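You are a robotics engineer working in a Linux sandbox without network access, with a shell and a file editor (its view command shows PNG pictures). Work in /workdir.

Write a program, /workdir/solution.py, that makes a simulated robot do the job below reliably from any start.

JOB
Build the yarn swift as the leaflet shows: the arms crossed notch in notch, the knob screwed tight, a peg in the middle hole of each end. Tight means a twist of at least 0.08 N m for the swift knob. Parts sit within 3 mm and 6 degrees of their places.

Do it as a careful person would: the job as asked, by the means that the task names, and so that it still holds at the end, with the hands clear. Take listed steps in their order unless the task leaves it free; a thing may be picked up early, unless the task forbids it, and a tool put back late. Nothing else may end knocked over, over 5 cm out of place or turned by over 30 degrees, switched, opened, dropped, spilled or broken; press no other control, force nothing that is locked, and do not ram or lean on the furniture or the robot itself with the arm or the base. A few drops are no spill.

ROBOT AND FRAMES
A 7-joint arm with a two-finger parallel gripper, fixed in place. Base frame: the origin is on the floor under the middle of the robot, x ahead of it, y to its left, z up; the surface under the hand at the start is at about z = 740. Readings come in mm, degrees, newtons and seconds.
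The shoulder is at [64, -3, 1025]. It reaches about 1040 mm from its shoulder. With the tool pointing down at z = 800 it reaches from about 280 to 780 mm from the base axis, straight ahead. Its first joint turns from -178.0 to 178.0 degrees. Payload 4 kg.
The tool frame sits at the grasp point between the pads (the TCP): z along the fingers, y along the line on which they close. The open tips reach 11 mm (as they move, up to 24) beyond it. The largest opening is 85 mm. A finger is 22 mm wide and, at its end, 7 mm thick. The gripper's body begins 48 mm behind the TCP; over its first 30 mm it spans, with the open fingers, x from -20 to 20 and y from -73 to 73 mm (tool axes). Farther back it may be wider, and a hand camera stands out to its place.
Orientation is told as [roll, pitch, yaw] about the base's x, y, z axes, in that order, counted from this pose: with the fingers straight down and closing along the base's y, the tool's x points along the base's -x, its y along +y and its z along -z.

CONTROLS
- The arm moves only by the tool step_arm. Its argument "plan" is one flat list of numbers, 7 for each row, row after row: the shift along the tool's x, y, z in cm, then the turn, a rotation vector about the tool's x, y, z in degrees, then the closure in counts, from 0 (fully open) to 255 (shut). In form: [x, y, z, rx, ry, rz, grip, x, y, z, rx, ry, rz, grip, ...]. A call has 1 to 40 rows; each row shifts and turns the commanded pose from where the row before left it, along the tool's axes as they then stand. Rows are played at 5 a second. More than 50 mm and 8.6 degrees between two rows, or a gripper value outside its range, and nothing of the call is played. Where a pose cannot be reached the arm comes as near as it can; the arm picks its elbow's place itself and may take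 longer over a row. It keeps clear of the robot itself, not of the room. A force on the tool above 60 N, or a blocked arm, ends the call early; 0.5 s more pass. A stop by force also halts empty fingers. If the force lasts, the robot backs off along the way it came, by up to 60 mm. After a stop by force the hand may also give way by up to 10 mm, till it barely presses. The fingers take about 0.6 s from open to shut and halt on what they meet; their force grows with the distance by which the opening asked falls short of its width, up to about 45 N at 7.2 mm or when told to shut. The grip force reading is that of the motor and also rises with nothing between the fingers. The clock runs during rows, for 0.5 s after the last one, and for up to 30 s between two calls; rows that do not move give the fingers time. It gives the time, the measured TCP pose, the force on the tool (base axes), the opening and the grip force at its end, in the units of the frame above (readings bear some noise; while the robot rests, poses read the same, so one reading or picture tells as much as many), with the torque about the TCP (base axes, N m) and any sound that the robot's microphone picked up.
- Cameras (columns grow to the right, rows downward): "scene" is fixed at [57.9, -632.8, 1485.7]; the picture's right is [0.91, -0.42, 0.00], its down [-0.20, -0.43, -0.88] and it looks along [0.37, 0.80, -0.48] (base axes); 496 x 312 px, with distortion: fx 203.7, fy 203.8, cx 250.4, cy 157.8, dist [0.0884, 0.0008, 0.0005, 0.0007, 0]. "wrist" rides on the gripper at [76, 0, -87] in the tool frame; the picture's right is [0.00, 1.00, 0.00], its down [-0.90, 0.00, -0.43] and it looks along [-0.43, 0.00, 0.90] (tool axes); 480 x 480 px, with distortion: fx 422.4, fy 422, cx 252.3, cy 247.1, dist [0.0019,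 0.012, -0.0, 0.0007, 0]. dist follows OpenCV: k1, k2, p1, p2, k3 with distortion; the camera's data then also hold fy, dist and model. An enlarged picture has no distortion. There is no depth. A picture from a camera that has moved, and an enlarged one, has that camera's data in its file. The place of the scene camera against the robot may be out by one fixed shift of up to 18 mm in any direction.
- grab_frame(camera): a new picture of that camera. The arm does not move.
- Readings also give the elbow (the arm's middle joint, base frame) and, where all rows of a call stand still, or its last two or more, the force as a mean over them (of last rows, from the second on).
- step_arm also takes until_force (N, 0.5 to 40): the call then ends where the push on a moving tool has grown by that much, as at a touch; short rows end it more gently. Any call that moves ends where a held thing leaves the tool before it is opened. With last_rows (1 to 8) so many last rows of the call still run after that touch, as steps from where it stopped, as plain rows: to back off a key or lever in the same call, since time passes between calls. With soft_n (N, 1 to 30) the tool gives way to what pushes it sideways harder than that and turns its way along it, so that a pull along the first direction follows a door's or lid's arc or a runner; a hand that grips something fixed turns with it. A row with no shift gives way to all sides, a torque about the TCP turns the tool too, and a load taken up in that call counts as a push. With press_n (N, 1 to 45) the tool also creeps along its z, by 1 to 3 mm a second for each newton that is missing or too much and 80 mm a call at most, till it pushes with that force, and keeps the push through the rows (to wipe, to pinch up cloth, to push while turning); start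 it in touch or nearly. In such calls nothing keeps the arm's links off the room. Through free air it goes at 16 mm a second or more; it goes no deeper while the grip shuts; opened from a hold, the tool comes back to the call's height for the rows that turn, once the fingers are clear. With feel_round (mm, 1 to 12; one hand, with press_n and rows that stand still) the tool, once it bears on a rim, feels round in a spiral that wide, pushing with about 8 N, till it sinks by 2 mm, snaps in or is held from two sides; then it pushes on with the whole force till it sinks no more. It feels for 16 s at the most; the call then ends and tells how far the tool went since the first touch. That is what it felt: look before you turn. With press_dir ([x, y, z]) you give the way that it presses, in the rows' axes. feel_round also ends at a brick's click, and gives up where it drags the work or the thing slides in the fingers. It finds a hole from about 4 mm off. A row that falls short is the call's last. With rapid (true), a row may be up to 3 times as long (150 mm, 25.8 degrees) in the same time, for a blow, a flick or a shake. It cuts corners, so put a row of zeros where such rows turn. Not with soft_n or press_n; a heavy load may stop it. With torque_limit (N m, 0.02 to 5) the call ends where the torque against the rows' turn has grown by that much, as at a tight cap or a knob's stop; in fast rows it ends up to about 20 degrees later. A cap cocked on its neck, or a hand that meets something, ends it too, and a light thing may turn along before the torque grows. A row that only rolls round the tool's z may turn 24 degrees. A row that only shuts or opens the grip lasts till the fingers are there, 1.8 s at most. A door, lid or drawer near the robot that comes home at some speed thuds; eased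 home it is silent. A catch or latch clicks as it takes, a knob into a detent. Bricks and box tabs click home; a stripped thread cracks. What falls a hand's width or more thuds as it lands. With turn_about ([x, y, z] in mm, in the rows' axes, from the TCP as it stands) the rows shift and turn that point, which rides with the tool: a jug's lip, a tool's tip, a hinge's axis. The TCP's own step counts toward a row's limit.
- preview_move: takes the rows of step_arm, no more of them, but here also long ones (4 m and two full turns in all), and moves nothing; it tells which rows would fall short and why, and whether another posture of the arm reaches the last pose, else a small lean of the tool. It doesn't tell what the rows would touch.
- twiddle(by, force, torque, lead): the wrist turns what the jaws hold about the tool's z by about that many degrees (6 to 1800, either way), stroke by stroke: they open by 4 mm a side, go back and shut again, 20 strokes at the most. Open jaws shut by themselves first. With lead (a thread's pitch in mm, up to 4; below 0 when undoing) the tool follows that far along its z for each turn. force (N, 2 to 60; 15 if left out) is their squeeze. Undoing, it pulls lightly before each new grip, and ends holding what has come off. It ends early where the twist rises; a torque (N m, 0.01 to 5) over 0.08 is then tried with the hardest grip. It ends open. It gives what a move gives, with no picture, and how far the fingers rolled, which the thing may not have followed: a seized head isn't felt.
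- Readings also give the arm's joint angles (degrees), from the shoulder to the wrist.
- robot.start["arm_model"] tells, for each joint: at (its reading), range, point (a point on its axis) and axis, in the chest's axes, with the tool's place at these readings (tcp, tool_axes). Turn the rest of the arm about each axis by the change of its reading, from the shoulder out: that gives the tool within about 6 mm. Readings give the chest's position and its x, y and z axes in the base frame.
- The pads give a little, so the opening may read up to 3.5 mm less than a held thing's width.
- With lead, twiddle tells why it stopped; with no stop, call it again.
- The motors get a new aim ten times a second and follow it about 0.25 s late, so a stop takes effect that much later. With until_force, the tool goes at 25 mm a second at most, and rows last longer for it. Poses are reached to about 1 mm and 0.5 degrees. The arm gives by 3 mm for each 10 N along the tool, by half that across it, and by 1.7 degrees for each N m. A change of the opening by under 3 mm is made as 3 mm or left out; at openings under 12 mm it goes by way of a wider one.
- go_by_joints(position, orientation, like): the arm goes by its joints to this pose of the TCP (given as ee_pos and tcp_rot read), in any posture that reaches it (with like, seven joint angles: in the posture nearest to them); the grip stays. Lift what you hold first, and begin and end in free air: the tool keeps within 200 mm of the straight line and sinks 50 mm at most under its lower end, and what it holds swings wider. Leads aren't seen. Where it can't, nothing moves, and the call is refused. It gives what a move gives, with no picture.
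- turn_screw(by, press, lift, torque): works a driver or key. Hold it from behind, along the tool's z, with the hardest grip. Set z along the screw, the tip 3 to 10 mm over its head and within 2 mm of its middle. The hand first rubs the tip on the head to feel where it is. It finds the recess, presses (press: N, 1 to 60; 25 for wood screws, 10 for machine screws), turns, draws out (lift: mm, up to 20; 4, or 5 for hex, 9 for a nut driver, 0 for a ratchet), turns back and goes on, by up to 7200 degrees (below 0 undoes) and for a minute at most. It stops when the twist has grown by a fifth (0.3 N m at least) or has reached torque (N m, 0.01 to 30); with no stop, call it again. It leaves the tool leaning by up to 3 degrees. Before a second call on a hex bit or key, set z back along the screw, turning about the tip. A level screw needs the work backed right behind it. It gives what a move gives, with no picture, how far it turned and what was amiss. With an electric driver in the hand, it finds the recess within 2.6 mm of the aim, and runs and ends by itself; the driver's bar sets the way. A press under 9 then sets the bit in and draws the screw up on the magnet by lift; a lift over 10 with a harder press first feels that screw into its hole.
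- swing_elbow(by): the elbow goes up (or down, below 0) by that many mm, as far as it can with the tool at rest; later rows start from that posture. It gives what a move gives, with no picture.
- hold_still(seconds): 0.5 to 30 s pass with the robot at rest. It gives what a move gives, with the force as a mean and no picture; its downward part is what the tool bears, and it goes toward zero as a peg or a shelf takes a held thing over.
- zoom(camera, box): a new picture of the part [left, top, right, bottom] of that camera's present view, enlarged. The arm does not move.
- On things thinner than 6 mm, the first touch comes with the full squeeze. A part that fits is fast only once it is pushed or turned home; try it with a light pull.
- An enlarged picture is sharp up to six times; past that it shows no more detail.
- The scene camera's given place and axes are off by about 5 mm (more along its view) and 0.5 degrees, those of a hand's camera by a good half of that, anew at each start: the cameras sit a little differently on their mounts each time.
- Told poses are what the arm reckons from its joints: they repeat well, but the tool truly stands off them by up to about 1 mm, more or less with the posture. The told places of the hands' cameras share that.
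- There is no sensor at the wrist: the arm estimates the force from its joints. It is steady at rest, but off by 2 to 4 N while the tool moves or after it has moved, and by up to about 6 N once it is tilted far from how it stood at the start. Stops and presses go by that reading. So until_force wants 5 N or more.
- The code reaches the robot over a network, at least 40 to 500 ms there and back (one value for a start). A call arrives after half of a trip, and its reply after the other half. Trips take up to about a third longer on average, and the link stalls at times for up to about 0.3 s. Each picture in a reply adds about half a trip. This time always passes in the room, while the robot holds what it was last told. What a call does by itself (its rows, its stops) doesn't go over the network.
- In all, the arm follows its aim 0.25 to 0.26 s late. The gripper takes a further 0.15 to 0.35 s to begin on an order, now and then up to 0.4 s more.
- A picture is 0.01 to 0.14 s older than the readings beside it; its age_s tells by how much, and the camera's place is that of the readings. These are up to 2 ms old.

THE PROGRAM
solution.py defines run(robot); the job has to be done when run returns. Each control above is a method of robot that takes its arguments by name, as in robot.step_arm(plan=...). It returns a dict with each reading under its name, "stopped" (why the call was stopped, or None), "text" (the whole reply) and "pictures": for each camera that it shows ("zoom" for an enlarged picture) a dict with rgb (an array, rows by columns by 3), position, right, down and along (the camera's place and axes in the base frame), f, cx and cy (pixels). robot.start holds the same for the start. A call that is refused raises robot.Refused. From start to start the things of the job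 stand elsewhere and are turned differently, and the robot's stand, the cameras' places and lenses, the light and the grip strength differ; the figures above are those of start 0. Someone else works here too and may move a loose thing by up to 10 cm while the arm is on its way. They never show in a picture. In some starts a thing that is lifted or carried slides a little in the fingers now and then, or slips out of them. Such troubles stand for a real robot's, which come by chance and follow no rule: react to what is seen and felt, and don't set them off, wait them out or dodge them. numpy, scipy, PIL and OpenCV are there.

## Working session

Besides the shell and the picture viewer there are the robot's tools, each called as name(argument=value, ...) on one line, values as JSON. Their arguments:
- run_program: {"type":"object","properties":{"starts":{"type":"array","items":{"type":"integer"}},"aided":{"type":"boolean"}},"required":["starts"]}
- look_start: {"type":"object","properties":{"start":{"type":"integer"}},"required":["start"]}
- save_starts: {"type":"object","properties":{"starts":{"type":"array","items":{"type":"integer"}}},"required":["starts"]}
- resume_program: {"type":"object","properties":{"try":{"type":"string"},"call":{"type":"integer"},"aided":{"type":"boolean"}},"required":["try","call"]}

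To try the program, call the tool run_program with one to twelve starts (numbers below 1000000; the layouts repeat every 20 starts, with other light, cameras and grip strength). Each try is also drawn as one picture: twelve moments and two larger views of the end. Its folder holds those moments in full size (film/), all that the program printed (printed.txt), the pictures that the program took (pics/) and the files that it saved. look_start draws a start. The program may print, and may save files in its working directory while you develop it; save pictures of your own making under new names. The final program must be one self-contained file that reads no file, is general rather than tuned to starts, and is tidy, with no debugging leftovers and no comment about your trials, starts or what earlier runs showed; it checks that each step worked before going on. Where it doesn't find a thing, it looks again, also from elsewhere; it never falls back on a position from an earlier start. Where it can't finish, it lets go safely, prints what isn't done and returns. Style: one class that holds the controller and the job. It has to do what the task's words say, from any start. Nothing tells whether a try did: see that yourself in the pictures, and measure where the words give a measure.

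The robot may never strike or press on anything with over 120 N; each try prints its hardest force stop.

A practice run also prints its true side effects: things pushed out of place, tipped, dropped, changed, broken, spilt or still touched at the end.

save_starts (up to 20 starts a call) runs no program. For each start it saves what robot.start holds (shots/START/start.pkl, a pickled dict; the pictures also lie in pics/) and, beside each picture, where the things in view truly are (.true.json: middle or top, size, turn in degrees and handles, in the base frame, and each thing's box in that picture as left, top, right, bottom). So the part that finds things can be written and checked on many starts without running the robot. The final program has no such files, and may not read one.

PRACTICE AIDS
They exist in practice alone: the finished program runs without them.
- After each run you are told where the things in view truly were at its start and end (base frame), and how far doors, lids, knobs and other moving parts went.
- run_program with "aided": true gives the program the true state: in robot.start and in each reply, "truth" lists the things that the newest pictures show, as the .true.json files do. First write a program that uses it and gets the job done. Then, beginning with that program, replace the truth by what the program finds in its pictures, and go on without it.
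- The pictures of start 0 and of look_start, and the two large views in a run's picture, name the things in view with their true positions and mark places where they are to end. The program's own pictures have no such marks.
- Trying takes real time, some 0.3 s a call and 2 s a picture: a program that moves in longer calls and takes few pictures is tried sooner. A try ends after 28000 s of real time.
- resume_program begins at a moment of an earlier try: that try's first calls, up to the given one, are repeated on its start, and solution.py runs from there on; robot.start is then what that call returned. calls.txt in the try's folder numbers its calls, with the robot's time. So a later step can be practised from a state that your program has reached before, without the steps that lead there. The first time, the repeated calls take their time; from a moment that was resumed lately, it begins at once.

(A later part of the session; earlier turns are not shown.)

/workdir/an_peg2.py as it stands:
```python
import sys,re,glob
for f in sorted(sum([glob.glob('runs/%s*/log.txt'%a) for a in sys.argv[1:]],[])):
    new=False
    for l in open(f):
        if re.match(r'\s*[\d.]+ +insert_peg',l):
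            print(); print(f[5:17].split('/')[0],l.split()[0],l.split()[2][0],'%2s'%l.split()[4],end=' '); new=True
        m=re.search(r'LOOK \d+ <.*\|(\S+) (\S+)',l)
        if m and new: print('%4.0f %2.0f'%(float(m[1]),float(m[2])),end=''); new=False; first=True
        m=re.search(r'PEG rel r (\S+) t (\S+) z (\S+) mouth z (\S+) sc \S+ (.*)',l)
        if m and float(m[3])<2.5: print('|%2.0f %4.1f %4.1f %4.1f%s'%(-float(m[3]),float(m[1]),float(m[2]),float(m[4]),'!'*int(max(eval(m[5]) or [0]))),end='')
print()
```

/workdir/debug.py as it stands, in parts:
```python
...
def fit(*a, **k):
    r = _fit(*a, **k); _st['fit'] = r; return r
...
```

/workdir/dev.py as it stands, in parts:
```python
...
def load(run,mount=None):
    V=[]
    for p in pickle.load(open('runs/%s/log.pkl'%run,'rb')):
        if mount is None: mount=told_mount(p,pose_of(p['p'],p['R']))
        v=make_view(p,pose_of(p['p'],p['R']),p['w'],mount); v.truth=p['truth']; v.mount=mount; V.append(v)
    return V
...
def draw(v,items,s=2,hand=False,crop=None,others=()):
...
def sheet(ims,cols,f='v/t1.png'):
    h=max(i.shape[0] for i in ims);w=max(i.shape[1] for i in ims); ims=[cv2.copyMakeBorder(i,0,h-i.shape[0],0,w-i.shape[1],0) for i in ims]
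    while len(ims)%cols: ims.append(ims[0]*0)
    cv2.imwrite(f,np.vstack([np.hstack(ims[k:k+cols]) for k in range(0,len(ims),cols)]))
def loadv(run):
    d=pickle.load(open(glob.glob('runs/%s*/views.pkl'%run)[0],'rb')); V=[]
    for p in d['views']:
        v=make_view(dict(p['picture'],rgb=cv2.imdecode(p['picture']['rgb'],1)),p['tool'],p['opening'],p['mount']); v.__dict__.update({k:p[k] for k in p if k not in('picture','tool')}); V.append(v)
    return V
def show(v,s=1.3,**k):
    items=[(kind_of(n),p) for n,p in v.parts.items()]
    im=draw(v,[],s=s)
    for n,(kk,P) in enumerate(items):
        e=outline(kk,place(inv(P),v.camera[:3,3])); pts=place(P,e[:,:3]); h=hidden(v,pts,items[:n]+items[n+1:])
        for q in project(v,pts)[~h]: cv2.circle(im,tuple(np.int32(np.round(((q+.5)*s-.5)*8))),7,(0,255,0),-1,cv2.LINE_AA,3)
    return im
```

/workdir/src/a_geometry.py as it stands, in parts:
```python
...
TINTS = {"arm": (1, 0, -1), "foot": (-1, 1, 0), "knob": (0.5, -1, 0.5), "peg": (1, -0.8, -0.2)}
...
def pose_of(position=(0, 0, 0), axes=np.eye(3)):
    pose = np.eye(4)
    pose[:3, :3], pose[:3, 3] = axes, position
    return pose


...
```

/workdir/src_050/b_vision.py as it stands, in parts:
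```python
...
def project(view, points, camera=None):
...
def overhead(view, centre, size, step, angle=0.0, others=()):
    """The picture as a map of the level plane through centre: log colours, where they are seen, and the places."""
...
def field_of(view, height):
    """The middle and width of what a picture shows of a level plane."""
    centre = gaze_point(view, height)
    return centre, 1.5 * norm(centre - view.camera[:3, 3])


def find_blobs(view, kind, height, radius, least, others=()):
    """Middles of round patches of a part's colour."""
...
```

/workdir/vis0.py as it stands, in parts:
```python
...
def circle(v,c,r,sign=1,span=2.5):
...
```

run_program(starts=[14,15,16,17,18,19], aided=true)

```text
start 14: the program ran to its end; ended at 78 s after 26 calls; force stops 0; side effects: none; picture: runs/051_start14/film.png
truly, at the start (base frame, mm): swift arm middle [474.0, 170.0, 758.0], turned -39.0 degrees; swift arm middle [506.0, 238.0, 758.0], turned -45.0 degrees; swift peg middle [367.0, 445.0, 802.0], turned -45.0 degrees; swift peg middle [324.0, 487.0, 802.0], turned -45.0 degrees; swift peg middle [416.0, 494.0, 802.0], turned -45.0 degrees; swift peg middle [374.0, 537.0, 802.0], turned -45.0 degrees; swift knob middle [831.0, 154.0, 762.0], turned 16.0 degrees; yarn swift project board middle [561.0, 293.0, 752.0], turned -45.0 degrees; swift foot middle [586.0, 318.0, 785.0], turned -45.0 degrees
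truly, at the end (base frame, mm): swift arm middle [474.0, 170.0, 758.0], turned -39.0 degrees; swift arm middle [506.0, 238.0, 758.0], turned -45.0 degrees; swift peg middle [367.0, 445.0, 802.0], turned -45.0 degrees; swift peg middle [324.0, 487.0, 802.0], turned -45.0 degrees; swift peg middle [416.0, 494.0, 802.0], turned -45.0 degrees; swift peg middle [374.0, 537.0, 802.0], turned -45.0 degrees; swift knob middle [831.0, 154.0, 762.0], turned 16.0 degrees
Giving up, as the foot is nowhere to be seen.
Not done: the lower arm is not on the stud; the upper arm is not on the stud; the knob is not tight; no peg stands in 4 of the middle holes.

start 15: the program ran to its end; ended at 646 s after 370 calls; force stops 0; side effects: none; picture: runs/051_start15/film.png
truly, at the start (base frame, mm): swift arm middle [360.0, 162.0, 758.0], turned -45.0 degrees; swift arm middle [400.0, 202.0, 758.0], turned -45.0 degrees; swift peg middle [261.0, 410.0, 802.0], turned -45.0 degrees; swift peg middle [218.0, 452.0, 802.0], turned -45.0 degrees; swift peg middle [310.0, 459.0, 802.0], turned -45.0 degrees; swift peg middle [268.0, 501.0, 802.0], turned -45.0 degrees; swift knob middle [684.0, 52.0, 762.0], turned 111.0 degrees; swift foot middle [480.0, 282.0, 785.0], turned -45.0 degrees; yarn swift project board middle [455.0, 258.0, 752.0], turned -45.0 degrees; yarn swift leaflet middle [690.0, 530.0, 873.0], turned -42.0 degrees
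truly, at the end (base frame, mm): swift arm middle [480.0, 283.0, 798.0], turned -45.0 degrees; swift arm middle [480.0, 283.0, 798.0], turned 44.0 degrees; swift peg middle [587.0, 177.0, 845.0], turned -162.0 degrees; swift peg middle [373.0, 178.0, 845.0], turned 118.0 degrees; swift peg middle [588.0, 388.0, 845.0], turned -168.0 degrees; swift peg middle [374.0, 388.0, 845.0], turned -58.0 degrees; swift knob middle [480.0, 282.0, 822.0], turned 166.0 degrees; swift foot middle [480.0, 282.0, 785.0], turned -45.0 degrees; yarn swift project board middle [455.0, 258.0, 752.0], turned -45.0 degrees; yarn swift leaflet middle [690.0, 530.0, 873.0], turned -42.0 degrees
The swift is built.

start 16: the program ran to its end; ended at 701 s after 371 calls; force stops 0; side effects: none; picture: runs/051_start16/film.png
truly, at the start (base frame, mm): swift arm middle [501.0, 233.0, 758.0], turned -45.0 degrees; swift arm middle [542.0, 273.0, 758.0], turned -45.0 degrees; swift peg middle [402.0, 480.0, 802.0], turned -45.0 degrees; swift peg middle [360.0, 523.0, 802.0], turned -45.0 degrees; swift peg middle [452.0, 530.0, 802.0], turned -45.0 degrees; swift peg middle [409.0, 572.0, 802.0], turned -45.0 degrees; swift knob middle [817.0, 215.0, 762.0], turned 144.0 degrees
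truly, at the end (base frame, mm): swift arm middle [622.0, 353.0, 798.0], turned -45.0 degrees; swift arm middle [622.0, 353.0, 798.0], turned 45.0 degrees; swift peg middle [728.0, 248.0, 845.0], turned -78.0 degrees; swift peg middle [516.0, 246.0, 845.0], turned -149.0 degrees; swift peg middle [727.0, 460.0, 845.0], turned -77.0 degrees; swift peg middle [515.0, 459.0, 845.0], turned -59.0 degrees; swift knob middle [622.0, 353.0, 822.0], turned -168.0 degrees; yarn swift project board middle [597.0, 328.0, 752.0], turned -45.0 degrees; swift foot middle [622.0, 353.0, 785.0], turned -45.0 degrees
The swift is built.

start 17: the program ran to its end; ended at 654 s after 273 calls; force stops 0; side effects: none; picture: runs/051_start17/film.png
truly, at the start (base frame, mm): swift arm middle [431.0, 162.0, 758.0], turned -45.0 degrees; swift arm middle [471.0, 202.0, 758.0], turned -45.0 degrees; swift peg middle [331.0, 410.0, 802.0], turned -45.0 degrees; swift peg middle [289.0, 452.0, 802.0], turned -45.0 degrees; swift peg middle [381.0, 459.0, 802.0], turned -45.0 degrees; swift peg middle [339.0, 501.0, 802.0], turned -45.0 degrees; swift knob middle [793.0, 45.0, 762.0], turned -39.0 degrees
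truly, at the end (base frame, mm): swift arm middle [496.0, 231.0, 764.0], turned -47.0 degrees; swift arm middle [471.0, 202.0, 758.0], turned -45.0 degrees; swift peg middle [331.0, 410.0, 802.0], turned -45.0 degrees; swift peg middle [289.0, 452.0, 802.0], turned -45.0 degrees; swift peg middle [381.0, 459.0, 802.0], turned -45.0 degrees; swift peg middle [339.0, 501.0, 802.0], turned -45.0 degrees; swift knob middle [793.0, 45.0, 762.0], turned -39.0 degrees; swift foot middle [551.0, 282.0, 785.0], turned -45.0 degrees; yarn swift project board middle [526.0, 258.0, 752.0], turned -45.0 degrees
Trying again, as the hand did not arrive: out of reach.
Trying again, as the lower arm does not go on the stud.
Trying again, as the lower arm slipped out of the fingers.
Giving up, as the lower arm is out of the hand's reach.
Not done: the lower arm is not on the stud; the upper arm is not on the stud; the knob is not tight; no peg stands in 4 of the middle holes.

start 18: the program ran to its end; ended at 681 s after 365 calls; force stops 0; side effects: none; picture: runs/051_start18/film.png
truly, at the start (base frame, mm): swift arm middle [395.0, 339.0, 758.0], turned -45.0 degrees; swift arm middle [436.0, 379.0, 758.0], turned -45.0 degrees; swift peg middle [296.0, 586.0, 802.0], turned -45.0 degrees; swift peg middle [254.0, 629.0, 802.0], turned -45.0 degrees; swift peg middle [346.0, 636.0, 802.0], turned -45.0 degrees; swift peg middle [303.0, 678.0, 802.0], turned -45.0 degrees; swift knob middle [684.0, 168.0, 762.0], turned 115.0 degrees; yarn swift project board middle [491.0, 434.0, 752.0], turned -45.0 degrees; swift foot middle [515.0, 459.0, 785.0], turned -45.0 degrees
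truly, at the end (base frame, mm): swift arm middle [516.0, 459.0, 798.0], turned -45.0 degrees; swift arm middle [516.0, 459.0, 798.0], turned -135.0 degrees; swift peg middle [622.0, 352.0, 845.0], turned -77.0 degrees; swift peg middle [411.0, 352.0, 845.0], turned 14.0 degrees; swift peg middle [621.0, 566.0, 845.0], turned -77.0 degrees; swift peg middle [410.0, 565.0, 845.0], turned -77.0 degrees; swift knob middle [516.0, 459.0, 822.0], turned -180.0 degrees; yarn swift project board middle [491.0, 434.0, 752.0], turned -45.0 degrees; swift foot middle [516.0, 459.0, 785.0], turned -45.0 degrees
The swift is built.

start 19: the program ran to its end; ended at 88 s after 80 calls; force stops 0; side effects: none; picture: runs/051_start19/film.png
truly, at the start (base frame, mm): swift arm middle [431.0, 233.0, 758.0], turned -45.0 degrees; swift arm middle [471.0, 273.0, 758.0], turned -45.0 degrees; swift peg middle [331.0, 480.0, 802.0], turned -45.0 degrees; swift peg middle [289.0, 523.0, 802.0], turned -45.0 degrees; swift peg middle [381.0, 530.0, 802.0], turned -45.0 degrees; swift peg middle [338.0, 572.0, 802.0], turned -45.0 degrees; swift knob middle [629.0, 91.0, 762.0], turned -65.0 degrees
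truly, at the end (base frame, mm): swift arm middle [431.0, 233.0, 758.0], turned -45.0 degrees; swift arm middle [471.0, 273.0, 758.0], turned -45.0 degrees; swift peg middle [331.0, 480.0, 802.0], turned -45.0 degrees; swift peg middle [289.0, 523.0, 802.0], turned -45.0 degrees; swift peg middle [381.0, 530.0, 802.0], turned -45.0 degrees; swift peg middle [338.0, 572.0, 802.0], turned -45.0 degrees; swift knob middle [629.0, 91.0, 762.0], turned -65.0 degrees
Trying again, as the hand did not arrive: out of reach.
Trying again, as the hand did not arrive: out of reach.
Trying again, as the hand did not arrive: out of reach.
Trying again, as the hand did not arrive: out of reach.
Trying again, as the hand did not arrive: out of reach.
Trying again, as the hand did not arrive: out of reach.
Trying again, as the hand did not arrive: out of reach.
Trying again, as the hand did not arrive: out of reach.
Trying again, as the hand did not arrive: out of reach.
Trying again, as the hand did not arrive: out of reach.
Trying again, as the hand did not arrive: out of reach.
Trying again, as the hand did not arrive: out of reach.
Not done: the lower arm is not on the stud; the upper arm is not on the stud; the knob is not tight; no peg stands in 4 of the middle holes.
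```

```bash
cd /workdir && head -60 runs/051_start14/log.txt | cut -c1-170; echo; head -40 runs/051_start19/log.txt | cut -c1-170; python an_peg2.py 051 | cut -c1-230
```

```text
   0.0  unwind
   8.9  survey
   8.9   find foot
  11.2    LOOK 0 <564.8 170.0 1098.5|-161.6 25.0 -0.4> 
  11.2    rough foot 1 0.25 [568.36 314.22 748.86] ax [ 0.39  0.23 57.3 ] h -0.0
  15.2    LOOK 1 <411.9 398.9 1098.2|-131.2 25.0 0.3> 
  15.2    rough foot 1 0.13 [530.36 313.36 748.8 ] ax [ 0.06 -0.03 57.3 ] h 0.0
  15.2    rough foot 1 0.14 [296.67 408.09 748.83] ax [-0.37 -0.01 57.3 ] h -0.0
  15.2    rough foot 1 0.09 [455.16 562.41 748.97] ax [-0.01 -0.04 57.3 ] h -0.0
  21.0    LOOK 2 <581.7 -105.0 1097.8|169.0 25.0 -0.1> 
  28.2    LOOK 3 <166.0 522.5 1098.1|-101.6 24.9 -0.1> 
  36.5    LOOK 4 <459.9 -351.4 1097.4|138.9 24.9 0.1> 
  42.9    LOOK 5 <584.2 230.3 975.3|-81.5 4.9 0.2> 
  42.9    rough foot 1 0.13 [569.77 303.73 748.85] ax [ 0.12 -0.11 57.3 ] h 0.0
  47.0    LOOK 6 <399.0 461.3 975.6|-51.3 5.0 0.1> 
  47.0    rough foot 1 0.15 [530.08 327.74 748.66] ax [ 0.01  0.16 57.3 ] h -0.0
  47.0    rough foot 1 0.15 [287.29 391.22 749.59] ax [-0.13 -0.05 57.3 ] h -0.0
  47.0    rough foot 1 0.03 [465.67 542.77 749.11] ax [ 0.05  0.   57.3 ] h 0.0
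  53.1    LOOK 7 <628.7 -61.9 974.5|-111.1 4.8 0.0> 
  60.5    LOOK 8 <123.1 568.4 975.9|-21.4 5.1 0.1> 
  69.2    LOOK 9 <521.6 -337.9 974.4|-141.2 5.2 0.1> 
  69.2   !! find LookupError('the foot is nowhere to be seen') Traceback (most recent call last):
  File "solution.py", line 1688, in g
    try: r = f(self, *a, **k)
             ~^^^^^^^^^^^^^^^
  File "solution.py", line 1024, in find
    raise LookupError(f"the {name} is nowhere to be seen")
LookupError: the foot is nowhere to be seen

  69.2  let_go
  70.4   unwind
  78.1  cpu 1.112848685

   0.0  unwind
   6.5  survey
   6.5   find foot
   8.8    LOOK 0 <75.9 529.4 1098.8|-91.6 25.0 -0.2> 
  13.8    LOOK 1 <-192.3 467.3 1098.1|-61.6 25.1 0.1> 
  13.8    rough foot 1 0.05 [-460.85  565.79  749.28] ax [-0.03  0.   57.3 ] h 0.0
  19.4    LOOK 2 <338.6 451.8 1098.8|-121.3 24.9 0.1> 
  19.4    rough foot 1 0.14 [256.98 445.72 748.47] ax [ 0.19  0.06 57.3 ] h -0.0
  19.4    rough foot 1 0.11 [469.97 385.73 748.78] ax [ 0.04 -0.02 57.3 ] h 0.0
  19.4    rough foot 1 0.10 [421.28 600.52 749.02] ax [-0.02 -0.03 57.3 ] h -0.0
  25.3   !! find RuntimeError('the hand did not arrive: out of reach') 
  25.3  let_go
  26.1   unwind
  31.6  survey
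  31.6   find foot
  32.9   !! find RuntimeError('the hand did not arrive: out of reach') 
  32.9  let_go
  33.8   unwind
  36.7  survey
  36.7   find foot
  38.0   !! find RuntimeError('the hand did not arrive: out of reach') 
  38.0  let_go
  38.9   unwind
  41.8  survey
  41.8   find foot
  43.1   !! find RuntimeError('the hand did not arrive: out of reach') 
  43.1  let_go
  44.0   unwind
  46.9  survey
  46.9   find foot
  48.4   !! find RuntimeError('the hand did not arrive: out of reach') 
  48.4  let_go
  49.2   unwind
  52.2  survey
  52.2   find foot
  53.5   !! find RuntimeError('the hand did not arrive: out of reach') 
  53.5  let_go
  54.4   unwind
  57.4  survey
  57.4   find foot

051_start15 438.0 u -1  134 15|-2  0.2  0.6 -0.1|-0  0.2  0.6  0.3| 2  0.2  0.6  0.1| 3 -0.1 -0.0  0.1| 6 -0.1  0.0  0.1| 7 -0.1 -0.0 -0.1| 9  0.2  1.0 -0.1|11 -0.1 -0.4 -0.2
051_start15 489.9 l -1 -135 15|-2 -0.1 -0.5 -0.2|-1  0.1 -0.1 -0.1| 1  0.1 -0.1 -0.2| 3  0.1 -0.2 -0.2| 5  0.1 -0.2 -0.3| 7  0.1 -0.3 -0.3| 9  0.2  0.1 -0.2|11  0.2 -0.3 -0.3
051_start15 542.3 l  1 -134 15|-2  0.5 -0.3  0.1| 0 -0.5  0.1  0.3| 2  0.4 -0.3  0.1| 4 -0.0  0.3 -0.1| 5 -0.0  0.5 -0.2| 8 -0.0  0.6 -0.1|10 -0.0  0.7  0.1|12 -0.1  0.7  0.2
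051_start15 588.0 u  1  -46 15|-1  0.2 -0.4  0.3| 1  0.0 -0.2  0.4| 4 -0.2 -0.1  0.2| 5 -0.2  0.1  0.3| 7 -0.1 -0.0  0.2| 9  0.1 -0.1  0.4|11  0.1 -0.0  0.2
051_start16 469.9 u -1 -135 25|-1  0.0  0.0 -0.2| 1  0.0  0.1 -0.6| 3  0.0  0.1 -0.2| 5  0.0  0.3 -0.2| 8  0.1  0.3 -0.1| 9 -0.0  0.4 -0.5|12  0.1  0.5  0.2
051_start16 526.1 l -1 -135 15|-0 -0.0  0.0 -0.4| 2 -0.1  0.1 -0.4| 4 -0.1 -0.0 -0.3| 6 -0.1 -0.1 -0.6| 8 -0.1 -0.1 -0.5|10 -0.1  0.1 -0.6|11 -0.1  0.2 -0.3
051_start16 584.2 l  1 -134 15|-0 -0.1  0.0 -0.1| 1 -0.2 -0.0 -0.3| 2  0.5 -0.1 -1.1!| 6  0.4  0.2 -0.3| 7  0.4  0.2 -0.3|10  0.4  0.3 -0.3|12  0.3  0.1 -0.1
051_start16 636.3 u  1  135 15|-2 -0.1  0.5 -0.1|-0 -0.2 -0.5  0.1| 2 -0.1 -0.1  0.1| 4 -0.1 -0.2 -0.1| 6  0.5 -0.2  0.6| 8  0.4 -0.2  0.1| 9  0.4  0.0  0.1|12  0.4 -0.1  0.0
051_start18 465.3 u  1 -134 20|-2  0.4 -0.2  0.3|-1 -0.1  0.2  0.5| 1 -0.1  0.3  0.3| 4 -0.2  0.3  0.1| 5 -0.2  0.3 -0.0| 7 -0.2  0.3 -0.1|10  0.2  0.3  0.6|11 -0.0  0.3  0.6
051_start18 518.8 l -1 -135 15|-2  0.3 -0.6 -0.1|-0 -0.6 -0.1 -0.1| 2 -0.3 -0.2 -0.1| 4 -0.3 -0.1  0.2| 6 -0.3 -0.0  0.2| 8  0.3 -0.1 -0.2|10  0.4  0.1  0.5|12  0.4 -0.3  0.1
051_start18 574.4 l  1 -135 15|-1 -0.1  0.2  0.2| 2  0.1  0.0  0.3| 4  0.1 -0.1  0.0| 5  0.1  0.2  0.3| 7  0.1  0.2  0.0| 9  0.1  0.1  0.1|11  0.1  0.1  0.1
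051_start18 622.6 u -1  -45 15|-0  0.5  0.8  0.2| 2 -0.0 -0.1  0.0| 4 -0.2 -0.1  0.1| 6 -0.0 -0.1  0.2| 8  0.0 -0.0  0.4|10  0.0 -0.1  0.1|12  0.4  0.9  0.2
```

View /workdir/runs/051_start14/film.png

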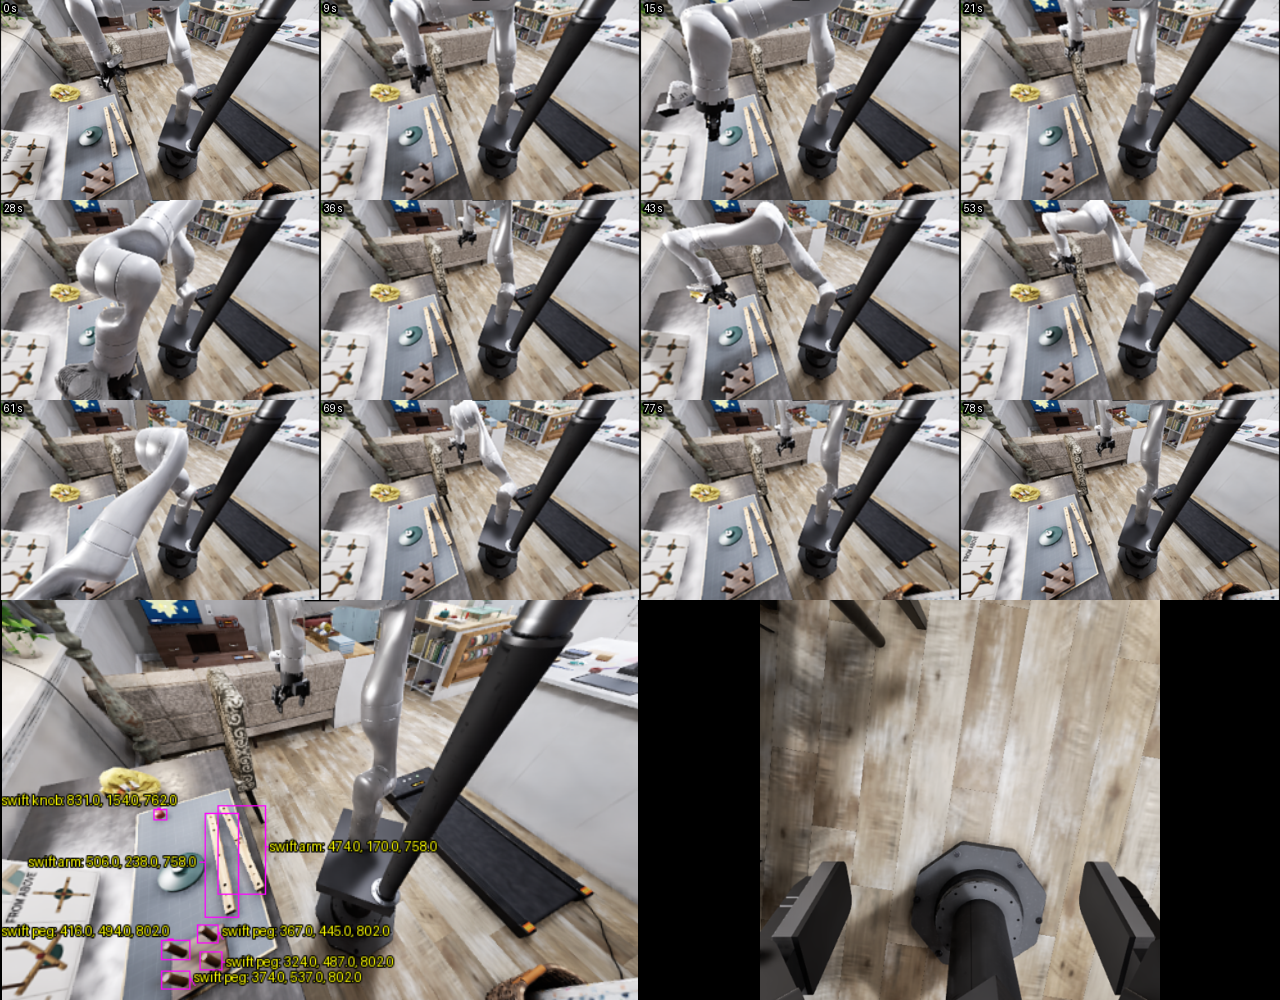

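```bash
cd /workdir && cat dev.py; cat t_det.py | head -50; ls shots | head -50
```

```text
import pickle,glob,sys,time
exec(open('src/a_geometry.py').read()+open('src/b_vision.py').read())
np.set_printoptions(precision=2,suppress=True,linewidth=200)
X0=np.array([1.84,-0.1,-2.19,-0.41,0.06,0.27])
def load(run,mount=None):
    V=[]
    for p in pickle.load(open('runs/%s/log.pkl'%run,'rb')):
        if mount is None: mount=told_mount(p,pose_of(p['p'],p['R']))
        v=make_view(p,pose_of(p['p'],p['R']),p['w'],mount); v.truth=p['truth']; v.mount=mount; V.append(v)
    return V
def tpose(t):
    c=np.array(t['centre']); R=turn(Z*t['yaw'])
    if 'arm' in t['name']: return 'arm',pose_of(c,R@turn(X*180*(t['tilt']>90)))
    k=t['name'].split()[1]; return k,pose_of(c-Z*PROFILES[k][-1,1]/2,R)
def things(v): return [tpose(t) for t in v.truth if t['name'].startswith('swift')]
def draw(v,items,s=2,hand=False,crop=None,others=()):
    im=cv2.resize(np.uint8(v.rgb)[:,:,::-1],None,fx=s,fy=s,interpolation=cv2.INTER_CUBIC)
    for k,P in items:
        e=outline(k,place(inv(P),v.camera[:3,3])); pts=place(P,e[:,:3]); h=hidden(v,pts,others)
        for q,hh in zip(project(v,pts),h): cv2.circle(im,tuple(np.int32(np.round(((q+.5)*s-.5)*8))),8,(255,0,255) if hh else (0,255,0),-1,cv2.LINE_AA,3)
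    if hand:
        for b in v.hand[:8]:
            q=project(v,place(v.tool,box_corners([b]))); cv2.polylines(im,[cv2.convexHull(np.int32(q*s))],True,(0,255,255),1)
    if crop is not None:
        c=np.int32(project(v,crop[0])*s); r=crop[1]; im=cv2.copyMakeBorder(im,r,r,r,r,0)[c[1]:c[1]+2*r,c[0]:c[0]+2*r]
    return im
def sheet(ims,cols,f='v/t1.png'):
    h=max(i.shape[0] for i in ims);w=max(i.shape[1] for i in ims); ims=[cv2.copyMakeBorder(i,0,h-i.shape[0],0,w-i.shape[1],0) for i in ims]
    while len(ims)%cols: ims.append(ims[0]*0)
    cv2.imwrite(f,np.vstack([np.hstack(ims[k:k+cols]) for k in range(0,len(ims),cols)]))
def loadv(run):
    d=pickle.load(open(glob.glob('runs/%s*/views.pkl'%run)[0],'rb')); V=[]
    for p in d['views']:
        v=make_view(dict(p['picture'],rgb=cv2.imdecode(p['picture']['rgb'],1)),p['tool'],p['opening'],p['mount']); v.__dict__.update({k:p[k] for k in p if k not in('picture','tool')}); V.append(v)
    return V
def show(v,s=1.3,**k):
    items=[(kind_of(n),p) for n,p in v.parts.items()]
    im=draw(v,[],s=s)
    for n,(kk,P) in enumerate(items):
        e=outline(kk,place(inv(P),v.camera[:3,3])); pts=place(P,e[:,:3]); h=hidden(v,pts,items[:n]+items[n+1:])
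        for q in project(v,pts)[~h]: cv2.circle(im,tuple(np.int32(np.round(((q+.5)*s-.5)*8))),7,(0,255,0),-1,cv2.LINE_AA,3)
    return im
exec(open('dev.py').read())
LEVEL=[5,5,.01,.001,.001,3]
for s in (1,2,3,4,5,6,7,11,14,15,17,18):
    V=load('013_start%d'%s); t0=time.time(); T={}
    for v in V:
        for k,P in things(v): T.setdefault(k,[]); T[k]+=[P] if all(norm(P[:3,3]-Q[:3,3])>5 for Q in T[k]) else []
    near=lambda k,p:min((p-P[:3,3] for P in T[k]),key=lambda d:norm(d[:2]))[:2].round(1).tolist()
    f=find_blobs(V[0],'foot',760,65,.1); kn=find_blobs(V[0],'knob',765,15,.2); b=find_bars(V[0],'arm',765,400,26,.1); t1=time.time()-t0
    print(s,'foot',[near('foot',p) for p in f],'knob',[near('knob',p) for p in kn],'arms',[(near('arm',p),round(a)) for p,a in b],'%.1fs'%t1)
    c=np.mean([P[:3,3] for P in T['peg']],0); c[2]=854
    h=find_heads(V[4:5],c,200); h2=find_heads(V[4:6],c,200); bl=find_blobs(V[4],'peg',764,60,.1)
    print('   heads',[near('peg',p) for p in h],[round(norm(near('peg',p))) for p in h2],'block',[(p-c)[:2].round() for p in bl],'lying',len(find_bars(V[0],'peg',757,90,16,.12)))
0
1
10
11
12
13
14
15
16
17
18
19
2
3
4
5
6
7
8
9
```

```bash
cd /workdir && cat > t.py <<'EOF'
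exec(open('dev.py').read())
V=loadv('051_start14'); W=loadv('051_start19')
ims=[]
for v in (V[0],V[1],V[5],W[2]):
    im=draw(v,[],s=1)
    for p in find_blobs(v,'foot',759,65,.08): cv2.circle(im,tuple(np.int32(project(v,p))),4,(0,0,255),-1); print(p)
    col,seen,grid=overhead(v,*field_of(v,759),2)
    f=col@TINTS['foot']; ims+= [im]
    print()
v=V[0]
for v in (V[0],V[1],V[5]):
  for g in ((586,318),(570,314)):
    f=fit([v],'foot',pose_of((*g,749)),(15,15,3,1,1,.01),14); print(f.score,f.amount,f.pose[:3,3])
for v in (V[0],V[1],V[5],W[2]):
    c=np.log(v.rgb+15)@TINTS['foot']; ims.append(cv2.cvtColor(np.uint8(np.clip(128+c*300,0,255)),cv2.COLOR_GRAY2BGR))
sheet([cv2.resize(i,(360,360),interpolation=cv2.INTER_AREA) for i in ims],4)
EOF
python t.py; cat runs/051_start19/calls.txt | head -14
```

```text
[552.26 318.44 759.  ]

[549.11 309.63 759.  ]
[282.61 407.13 759.  ]
[451.61 569.63 759.  ]

[565.04 305.71 759.  ]

[249.66 444.27 759.  ]
[483.66 372.77 759.  ]
[418.66 613.27 759.  ]

0.8987029729773656 176.2 [583.44 319.36 743.16]
0.8985676585917091 176.2 [583.44 319.35 743.17]
0.8959098276697383 170.5 [581.1  318.24 743.92]
0.8944162407821798 170.5 [581.03 318.28 744.04]
0.8944330686309037 162.4 [584.79 311.95 742.35]
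0.8943825974496762 162.4 [584.78 311.95 742.35]
1 1.0 s step_arm
2 6.5 s go_by_joints
3 8.8 s step_arm
4 8.9 s grab_frame
5 13.8 s step_arm
6 14.0 s grab_frame
7 19.4 s step_arm
8 19.6 s grab_frame
9 25.3 s step_arm
10 26.1 s step_arm
11 27.2 s step_arm
12 30.8 s step_arm
13 31.6 s step_arm
14 32.9 s step_arm
```

View /workdir/v/t1.png

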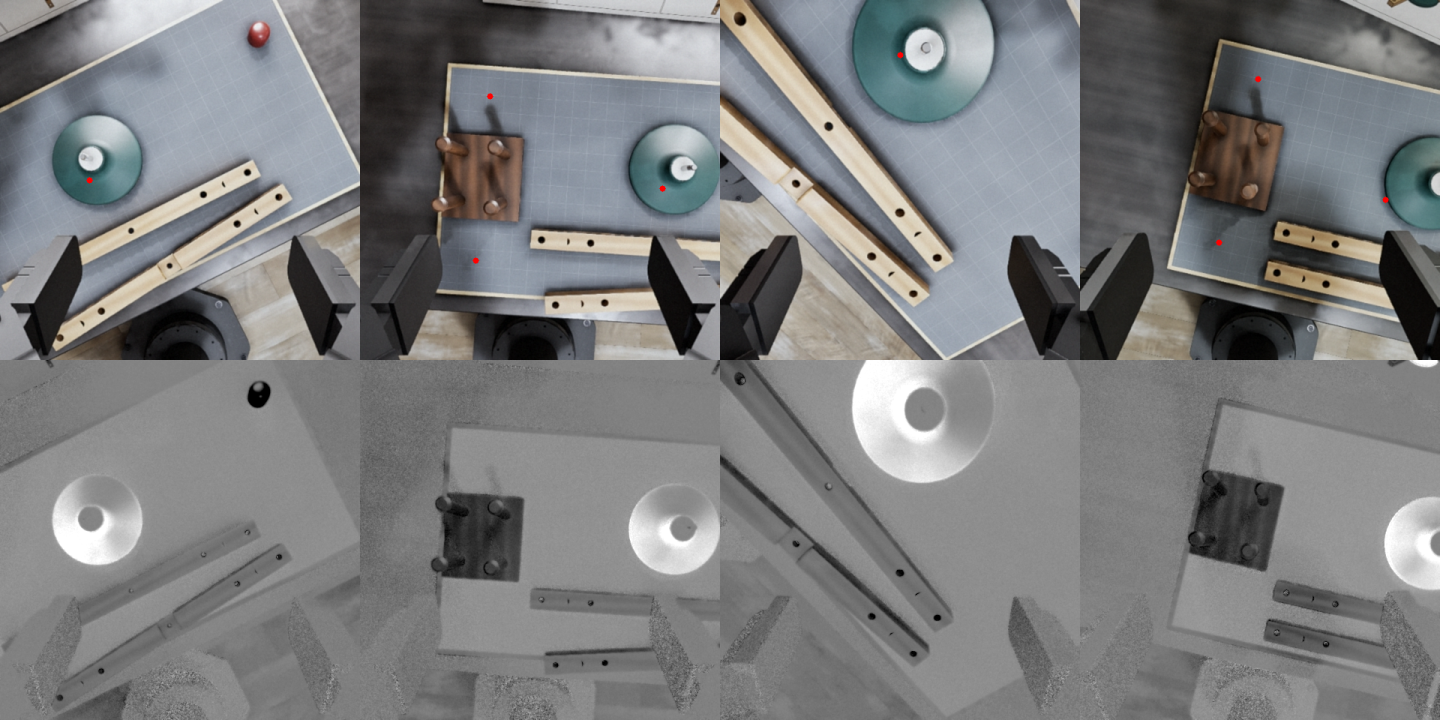

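```bash
cd /workdir && grep -n "!!\|STOP\|fit_arm\|put_down\|park\|uncover\|let_go" runs/051_start17/log.txt | cut -c1-200 | head -50; python - <<'EOF'
import pickle,glob
for s in range(20):
    d=pickle.load(open(glob.glob('shots/%d/start.pkl'%s)[0],'rb'))
    print(s,d['ee_pos'],d['tcp_rot'],d['chest position'],d['joint angles'], d['pictures']['scene']['position'])
print(d['arm_model']['range'])
EOF
```

```text
14:  23.7   !! find RuntimeError('the hand did not arrive: out of reach') 
15:  23.7  let_go
96: 102.1  fit_arm lower arm
126: 136.4    STOP stopped in row 14: the force on the tool changed by as much as was asked None [527.9, 304.9, 839.5] [0.6, 0.3, 0.5] 
127: 137.9    STOP stopped in row 4: the force on the tool changed by as much as was asked None [528.2, 305.0, 839.6] [0.5, -1.0, 1.9] 
137: 151.5    STOP stopped in row 14: the force on the tool changed by as much as was asked None [528.3, 304.9, 839.7] [-0.9, 0.0, 0.4] 
138: 153.1    STOP stopped in row 5: the force on the tool changed by as much as was asked None [528.4, 304.8, 839.2] [-1.2, 1.6, -1.1] 
148: 166.6    STOP stopped in row 13: the force on the tool changed by as much as was asked None [529.5, 304.4, 839.7] [-0.5, -0.1, 2.3] 
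149: 168.2    STOP stopped in row 5: the force on the tool changed by as much as was asked None [529.5, 304.4, 839.7] [-0.7, -0.5, 1.8] 
159: 181.7    STOP stopped in row 14: the force on the tool changed by as much as was asked None [528.5, 304.8, 839.3] [1.0, -0.5, 0.1] 
160: 183.0    STOP stopped in row 3: the force on the tool changed by as much as was asked None [528.5, 304.5, 839.7] [1.5, -1.4, 0.7] 
170: 197.9    STOP stopped in row 14: the force on the tool changed by as much as was asked None [528.7, 305.2, 839.6] [-0.5, -0.8, 0.8] 
171: 199.7    STOP stopped in row 6: the force on the tool changed by as much as was asked None [528.6, 305.0, 838.5] [0.0, 0.8, -0.2] 
172: 201.1    STOP stopped in row 4: the force on the tool changed by as much as was asked None [529.1, 305.3, 839.2] [-0.3, -1.0, -0.4] 
182: 217.2    STOP stopped in row 13: the force on the tool changed by as much as was asked None [529.2, 303.6, 839.6] [-0.3, 1.2, 1.4] 
183: 218.7    STOP stopped in row 5: the force on the tool changed by as much as was asked None [528.9, 303.7, 839.5] [-0.3, 0.8, 1.8] 
185: 220.9  !! fit_arm RuntimeError('the lower arm does not go on the stud') 
186: 220.9  let_go
187: 220.9   put_down
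226: 271.8  fit_arm lower arm
248: 292.1   STOP stopped in row 14: the held thing left the tool None [496.7, 273.9, 872.2] [0.9, 0.8, 1.0] 
249: 292.1  !! fit_arm RuntimeError('the lower arm slipped out of the fingers') 
250: 292.1  let_go
480: 641.8  fit_arm lower arm
485: 641.8    park lower arm
490: 641.8    uncover lower arm
493: 641.8     park upper arm
501: 641.8    !! uncover LookupError("the lower arm is out of the hand's reach") Traceback (most recent call last):
505:  File "solution.py", line 1281, in uncover
509: 641.8  let_go
0 [304.7, 344.5, 1082.1] [0.0, 0.0, 0.0] [-0.1, 0.1, 1024.8] [53.2, 15.3, -1.6, 81.9, 0.4, 82.8, 125.2] [  57.9 -632.8 1485.7]
1 [221.3, 402.7, 1017.5] [0.0, 0.0, 0.0] [-0.1, 0.1, 1024.9] [67.4, 18.7, -0.8, 89.1, 0.3, 72.2, 111.7] [ 404.1  638.5 1318.3]
2 [332.7, 316.5, 1100.1] [0.0, 0.2, 0.2] [0.1, -0.1, 1024.6] [49.8, 14.4, 1.2, 79.8, -0.4, 85.9, 131.5] [ 392.1 -482.6 1326.1]
3 [447.3, 172.1, 1036.7] [0.0, 0.0, 0.1] [0.1, 0.3, 1025.0] [-4.3, 21.2, -40.1, 87.4, 13.9, 76.4, 142.9] [  57.1  493.2 1476.8]
4 [420.0, 287.7, 1026.4] [0.0, -0.1, 0.0] [0.1, 0.1, 1024.6] [28.0, 22.8, -15.7, 82.4, 6.3, 75.5, 135.9] [  52.  -630.8 1326.5]
5 [498.7, 13.6, 1041.7] [0.0, 0.0, 0.0] [-0.0, 0.1, 1024.8] [-37.6, 31.8, -65.7, 83.5, 28.9, 83.2, 151.8] [  65.6  495.5 1321.9]
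6 [511.5, 69.5, 1055.1] [0.0, 0.0, 0.0] [-0.0, -0.1, 1024.6] [-27.7, 33.3, -64.4, 78.0, 29.7, 86.7, 145.6] [  57.3  489.3 1478.8]
7 [478.5, 257.7, 1046.5] [0.0, 0.0, 0.1] [-0.0, -0.0, 1025.0] [20.9, 26.7, -17.5, 72.9, 7.9, 81.5, 142.2] [  56.5 -486.7 1480.4]
8 [170.7, 427.2, 1040.3] [0.1, 0.0, 0.0] [-0.0, 0.0, 1025.0] [76.2, 18.7, 1.3, 84.8, -0.4, 76.4, 105.1] [ 404.5 -630.  1329.6]
9 [447.1, 107.4, 1100.6] [0.0, 0.0, 0.0] [-0.0, 0.1, 1024.9] [-29.4, 24.7, -69.3, 81.2, 23.1, 89.6, 141.8] [  65.3  644.6 1481.8]
10 [472.1, 6.0, 1088.4] [0.0, 0.0, 0.0] [-0.2, -0.0, 1024.9] [-45.4, 33.3, -81.5, 81.3, 33.0, 92.6, 147.2] [ 402.6  634.3 1321.6]
11 [539.8, -63.6, 992.7] [0.1, -0.1, 0.1] [0.0, -0.0, 1024.9] [18.3, 29.7, 42.1, 83.5, -20.2, 74.4, -154.4] [  64.4  494.3 1321. ]
12 [246.8, 364.7, 1094.6] [0.0, 0.0, 0.0] [-0.1, 0.0, 1024.9] [62.4, 13.3, -0.3, 82.2, 0.0, 84.5, 117.3] [ 393.7  636.8 1320.2]
13 [521.5, 34.5, 1016.7] [0.0, 0.0, 0.1] [0.1, 0.0, 1025.0] [-29.9, 33.4, -57.9, 82.4, 28.2, 79.7, 151.3] [ 230.5  639.  1320.8]
14 [441.6, 128.9, 1075.3] [0.0, -0.1, 0.0] [-0.0, -0.1, 1024.8] [-25.0, 24.0, -65.2, 85.1, 21.8, 84.7, 139.7] [  54.6  486.2 1480.2]
15 [411.5, 317.5, 1076.9] [0.1, 0.0, 0.0] [0.1, -0.1, 1024.7] [41.2, 22.4, -1.1, 72.6, 0.4, 85.0, 137.8] [  54.8  639.7 1477.7]
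16 [479.9, -54.6, 1053.2] [-0.1, 0.1, 0.1] [-0.0, 0.0, 1024.9] [18.7, 17.5, 36.1, 87.1, -10.3, 78.8, -161.8] [  65.2 -488.6 1325.8]
17 [198.5, 415.1, 1045.7] [0.0, 0.0, 0.0] [0.0, -0.1, 1024.9] [70.4, 18.2, -1.4, 84.6, 0.4, 77.2, 108.2] [ 410.6 -485.  1324.8]
18 [186.8, 382.7, 1046.7] [0.0, 0.0, 0.0] [0.0, 0.0, 1024.8] [71.1, 13.5, -0.5, 90.8, 0.1, 75.7, 108.4] [ 394.7 -483.3 1483.6]
19 [70.2, 369.6, 1080.6] [0.0, 0.0, 0.1] [0.1, 0.1, 1024.6] [87.9, 8.2, -0.4, 91.2, 0.1, 80.6, 91.8] [  54.2  637.9 1478.7]
[[-175.0, 175.0], [-126.0, 126.0], [-175.0, 175.0], [2.0, 145.0], [-175.0, 175.0], [-117.0, 117.0], [-175.0, 175.0]]
```

```bash
cd /workdir && sed -n 96,140p runs/051_start17/log.txt | cut -c1-190; grep -n "calibrate_camera" -A40 runs/051_start17/log.txt | grep "mount"; sed -n 226,262p runs/051_start17/log.txt | cut -c1-190
```

```text
 102.1  fit_arm lower arm
 102.1   take lower arm .
 102.1    grasp lower arm .
 102.1     plan lower arm .
 102.1       = .
 109.6     LOOK 19 <408.4 185.0 850.8|134.9 0.1 -0.1> 
 109.6     refit lower arm . . 4
 109.6       = True sc 0.89 n 118 [431.17 161.64 757.97] ax [-0.04  0.03 57.3 ] h 135.0 err [ 0.2 -0.4 -0. ] tilt 0 yaw -45.0
 109.6     feel_to <408.5 184.3 786.9|135.0 0.0 -0.0>
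 113.2       = True [ 0.17  0.71 -0.34 -0.04 -0.03 -0.08] F [0.3, 0.5, 0.9]
 113.2     LOOK 20 <408.7 185.0 786.6|134.9 0.1 0.0> 
 113.2     refit lower arm . . 4
 113.2       = True sc 0.84 n 54 [431.41 161.74 758.02] ax [-0.03  0.01 57.3 ] h 135.0 err [ 0.4 -0.3  0. ] tilt 0 yaw -45.0
 113.2     settle <408.8 184.4 781.0|135.0 0.0 -0.0> .
 115.4       = None [ 0.12  0.22  0.1   0.01 -0.11 -0.08] F [-0.2, 0.9, 1.7]
 117.3      = True
 117.3   lift
 117.3    feel_to <408.8 184.5 806.0|134.9 0.1 -0.1>
 119.3      = True [-0.05 -0.16  0.06  0.   -0.07 -0.05] F [0.3, 0.0, -1.4]
 119.3    LOOK 21 <408.8 184.3 806.1|134.9 0.1 -0.1> 
 119.3    check_hold .
 119.3      in hand [32.12 -0.06 22.41] [  0.3    0.05 -57.3 ] sc 0.86 w 26.0 err [ 0.6 -0.4  0.7] tilt 0 yaw -45.0
 123.1   LOOK 22 <496.3 272.8 872.2|134.9 0.0 -0.1> 
 123.1   check_hold .
 123.1     in hand [32.17 -0.09 22.4 ] [  0.36   0.09 -57.3 ] sc 0.85 w 26.0 err [ 1.1 -0.9  0.8] tilt 0 yaw -45.0
 123.1   refit foot . . 3
 123.1     = True sc 0.81 n 152 [551.31 282.04 748.99] ax [-0.  -0.  57.3] h 0.0 err [ 0.3  0.  -0. ] tilt 0 yaw -45.0
 125.6   settle <528.4 304.8 854.2|135.0 0.4 0.1> .
 133.0     = None [ 0.07 -0.05  0.12  0.03  0.05 -0.11] F [1.4, 1.1, 0.1]
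 133.0   feel_to <528.4 304.8 832.2|135.0 0.4 0.1> 1.5 6
 136.4    STOP stopped in row 14: the force on the tool changed by as much as was asked None [527.9, 304.9, 839.5] [0.6, 0.3, 0.5] 
 137.9    STOP stopped in row 4: the force on the tool changed by as much as was asked None [528.2, 305.0, 839.6] [0.5, -1.0, 1.9] 
 137.9     = False [-0.23  0.15  7.42 -0.04  0.12  0.09] F [0.5, -1.0, 1.9]
 142.4   LOOK 23 <560.1 335.9 872.0|135.1 0.2 0.2> 
 142.4   check_hold .
 142.4     in hand [32.15 -0.02 22.14] [ -0.1    0.08 -57.3 ] sc 0.83 w 26.0 err [ 0.9 -0.9  1. ] tilt 1 yaw -45.0
 142.4   refit foot . . 3
 142.4     = True sc 0.87 n 145 [551.36 281.87 748.99] ax [-0.  -0.  57.3] h 0.0 err [ 0.4 -0.1 -0. ] tilt 0 yaw -45.0
 144.9   settle <528.7 304.6 854.2|135.0 -0.1 0.1> .
 148.1     = None [ 0.25  0.22  0.32  0.06 -0.06  0.09] F [0.0, 0.9, -0.2]
 148.1   feel_to <528.7 304.6 832.2|135.0 -0.1 0.1> 1.5 6
 151.5    STOP stopped in row 14: the force on the tool changed by as much as was asked None [528.3, 304.9, 839.7] [-0.9, 0.0, 0.4] 
 153.1    STOP stopped in row 5: the force on the tool changed by as much as was asked None [528.4, 304.8, 839.2] [-1.2, 1.6, -1.1] 
 153.1     = False [-0.25  0.22  7.02  0.13  0.01 -0.11] F [-1.2, 1.6, -1.1]
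 157.5   LOOK 24 <496.9 273.4 871.9|134.9 -0.3 0.1> 
79-  70.8     mount [ 76.04  -0.58 -87.12] 748.9846942702495
 271.8  fit_arm lower arm
 271.8   take lower arm .
 271.8    grasp lower arm .
 271.8     plan lower arm .
 271.8       = .
 279.6     LOOK 36 <443.4 148.5 850.8|134.9 -0.2 0.3> 
 279.6     refit lower arm . . 4
 279.6       = True sc 0.87 n 118 [466.12 126.   757.99] ax [-0.03  0.01 57.3 ] h 134.9 err [ 1.1 -1.  -0. ] tilt 0 yaw -45.0
 279.6     feel_to <443.5 148.7 787.0|134.9 0.0 -0.0>
 283.2       = True [-0.1  -0.16  0.03  0.01 -0.25  0.07] F [0.2, 0.5, 1.5]
 283.2     LOOK 37 <443.4 148.5 787.0|135.0 0.2 -0.2> 
 283.2     refit lower arm . . 4
 283.2       = True sc 0.82 n 54 [466.05 126.04 758.01] ax [-0.04  0.01 57.3 ] h 135.1 err [ 1. -1.  0.] tilt 0 yaw -45.0
 283.2     settle <443.4 148.6 781.0|135.1 0.0 -0.0> .
 285.4       = None [ 0.11 -0.25  0.21  0.01 -0.25 -0.05] F [0.1, 0.6, 0.3]
 286.6      = True
 286.6   lift
 286.6    feel_to <443.5 148.5 806.1|135.0 0.1 -0.1>
 288.6      = True [ 0.13 -0.45 -0.16  0.22  0.2  -0.03] F [1.3, -0.3, -0.1]
 288.6    LOOK 38 <443.6 148.1 805.9|135.0 -0.2 -0.1> 
 288.6    check_hold .
 288.6      in hand [32.52 -0.07 21.56] [ -0.05  -0.08 -57.3 ] sc 0.88 w 26.0 err [ 0.6 -0.8  1.2] tilt 0 yaw -45.0
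 292.1   STOP stopped in row 14: the held thing left the tool None [496.7, 273.9, 872.2] [0.9, 0.8, 1.0] 
 292.1  !! fit_arm RuntimeError('the lower arm slipped out of the fingers') 
 292.1  let_go
 293.5   unwind
 301.4  look_round
 303.6   LOOK 39 <528.0 267.3 1048.5|-149.9 25.0 0.2> 
 306.6   LOOK 40 <413.5 380.5 1048.2|-132.8 24.9 -0.1> 
 310.5   LOOK 41 <646.1 153.7 1047.6|-164.9 25.0 -0.1> 
 310.5   refit foot . . 5
 310.5     = True sc 0.89 n 163 [551.25 282.11 748.99] ax [-0.  -0.  57.3] h 0.0 err [ 0.2  0.1 -0. ] tilt 0 yaw -45.0
 310.5   find lower arm
 314.1    LOOK 42 <497.7 237.7 1097.7|-151.6 25.1 -0.3> 
 314.1    rough lower arm 1 0.66 0.44 0.44 0.38 [497.56 249.69 763.4 ] ax [41.61 39.14 -4.5 ] h 133.3
 314.1    rough lower arm 1 0.37 0.36 0.35 0.34 [372.84 406.6  758.84] ax [  1.77  -1.74 -57.25] h 127.0
 314.1    rough lower arm 1 0.63 0.51 0.50 0.48 [653.1   85.23 762.09] ax [41.72 39.27 -1.02] h 133.3
```

```bash
cd /workdir && python - <<'EOF'
import glob,re
for f in sorted(glob.glob('runs/03[1-9]*/log.txt')+glob.glob('runs/051*/log.txt')):
    L=open(f).read().split('\n'); out=[]; on=False
    for i,l in enumerate(L):
        m=re.match(r'\s*[\d.]+  (\w+) ?(\w*)',l)
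        if m: on=m[1]=='fit_arm'; out+=[m[2][0].upper()] if on else []
        if on and re.search(r'feel_to .* 1.5 6',l):
            j=i+1
            while 'STOP' in L[j]: j+=1
            m=re.search(r'= (\w+) \[(.*?)\]',L[j])
            if m: out.append('%s%.0f'%('s'*(j-i-1),float(m[2].split()[2])))
    if out: print(f[5:16].split('/')[0],' '.join(out),end=' | ')
EOF
cat > t.py <<'EOF'
exec(open('dev.py').read())
V=loadv('051_start17')
ims=[show(V[i],s=1.5) for i in (22,23)]
sheet(ims,2)
EOF
python t.py
```

```text
031_start2 L ss1 0 U s2 ss9 | 031_start3 L L | 031_start5 L -1 0 U -1 -0 | 031_start6 L 0 -0 U 1 ss5 | 031_start7 L L ss7 ss7 ss7 s1 0 U -1 ss9 | 031_start8 L s1 1 U ss10 ss-0 ss9 | 036_start2 L s0 -0 U -1 0 | 036_start3 L ss9 s-1 0 U U s3 ss14 U | 036_start6 L -0 0 U -0 s1 | 036_start8 L ss6 -1 0 U s-0 ss10 U -1 ss10 | 038_start1 L -0 0 U 0 sss9 | 038_start10 L -0 0 U -1 ss9 U -1 0 | 038_start3 L ss7 ss0 0 U ss11 -0 -0 | 038_start4 L ss1 0 U -1 s1 | 038_start8 L s-0 0 U s0 ss9 | 038_start9 L -1 0 U -1 ss8 | 039_start0 L -0 0 U -1 ss8 | 039_start11 L ss6 -0 0 U -0 0 | 039_start12 L ss7 -1 -0 U -1 ss10 | 039_start13 L ssss5 -1 0 U -0 s-0 | 039_start5 L -0 -0 U 1 ss12 | 039_start7 L ss7 s0 -0 U -0 ss11 | 051_start15 L -0 1 U 0 ss12 | 051_start16 L ss1 1 U 0 -0 | 051_start17 L ss7 ss7 ss8 ss8 sss7 ss8 L L | 051_start18 L s-0 0 U -0 ss9 | 
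```

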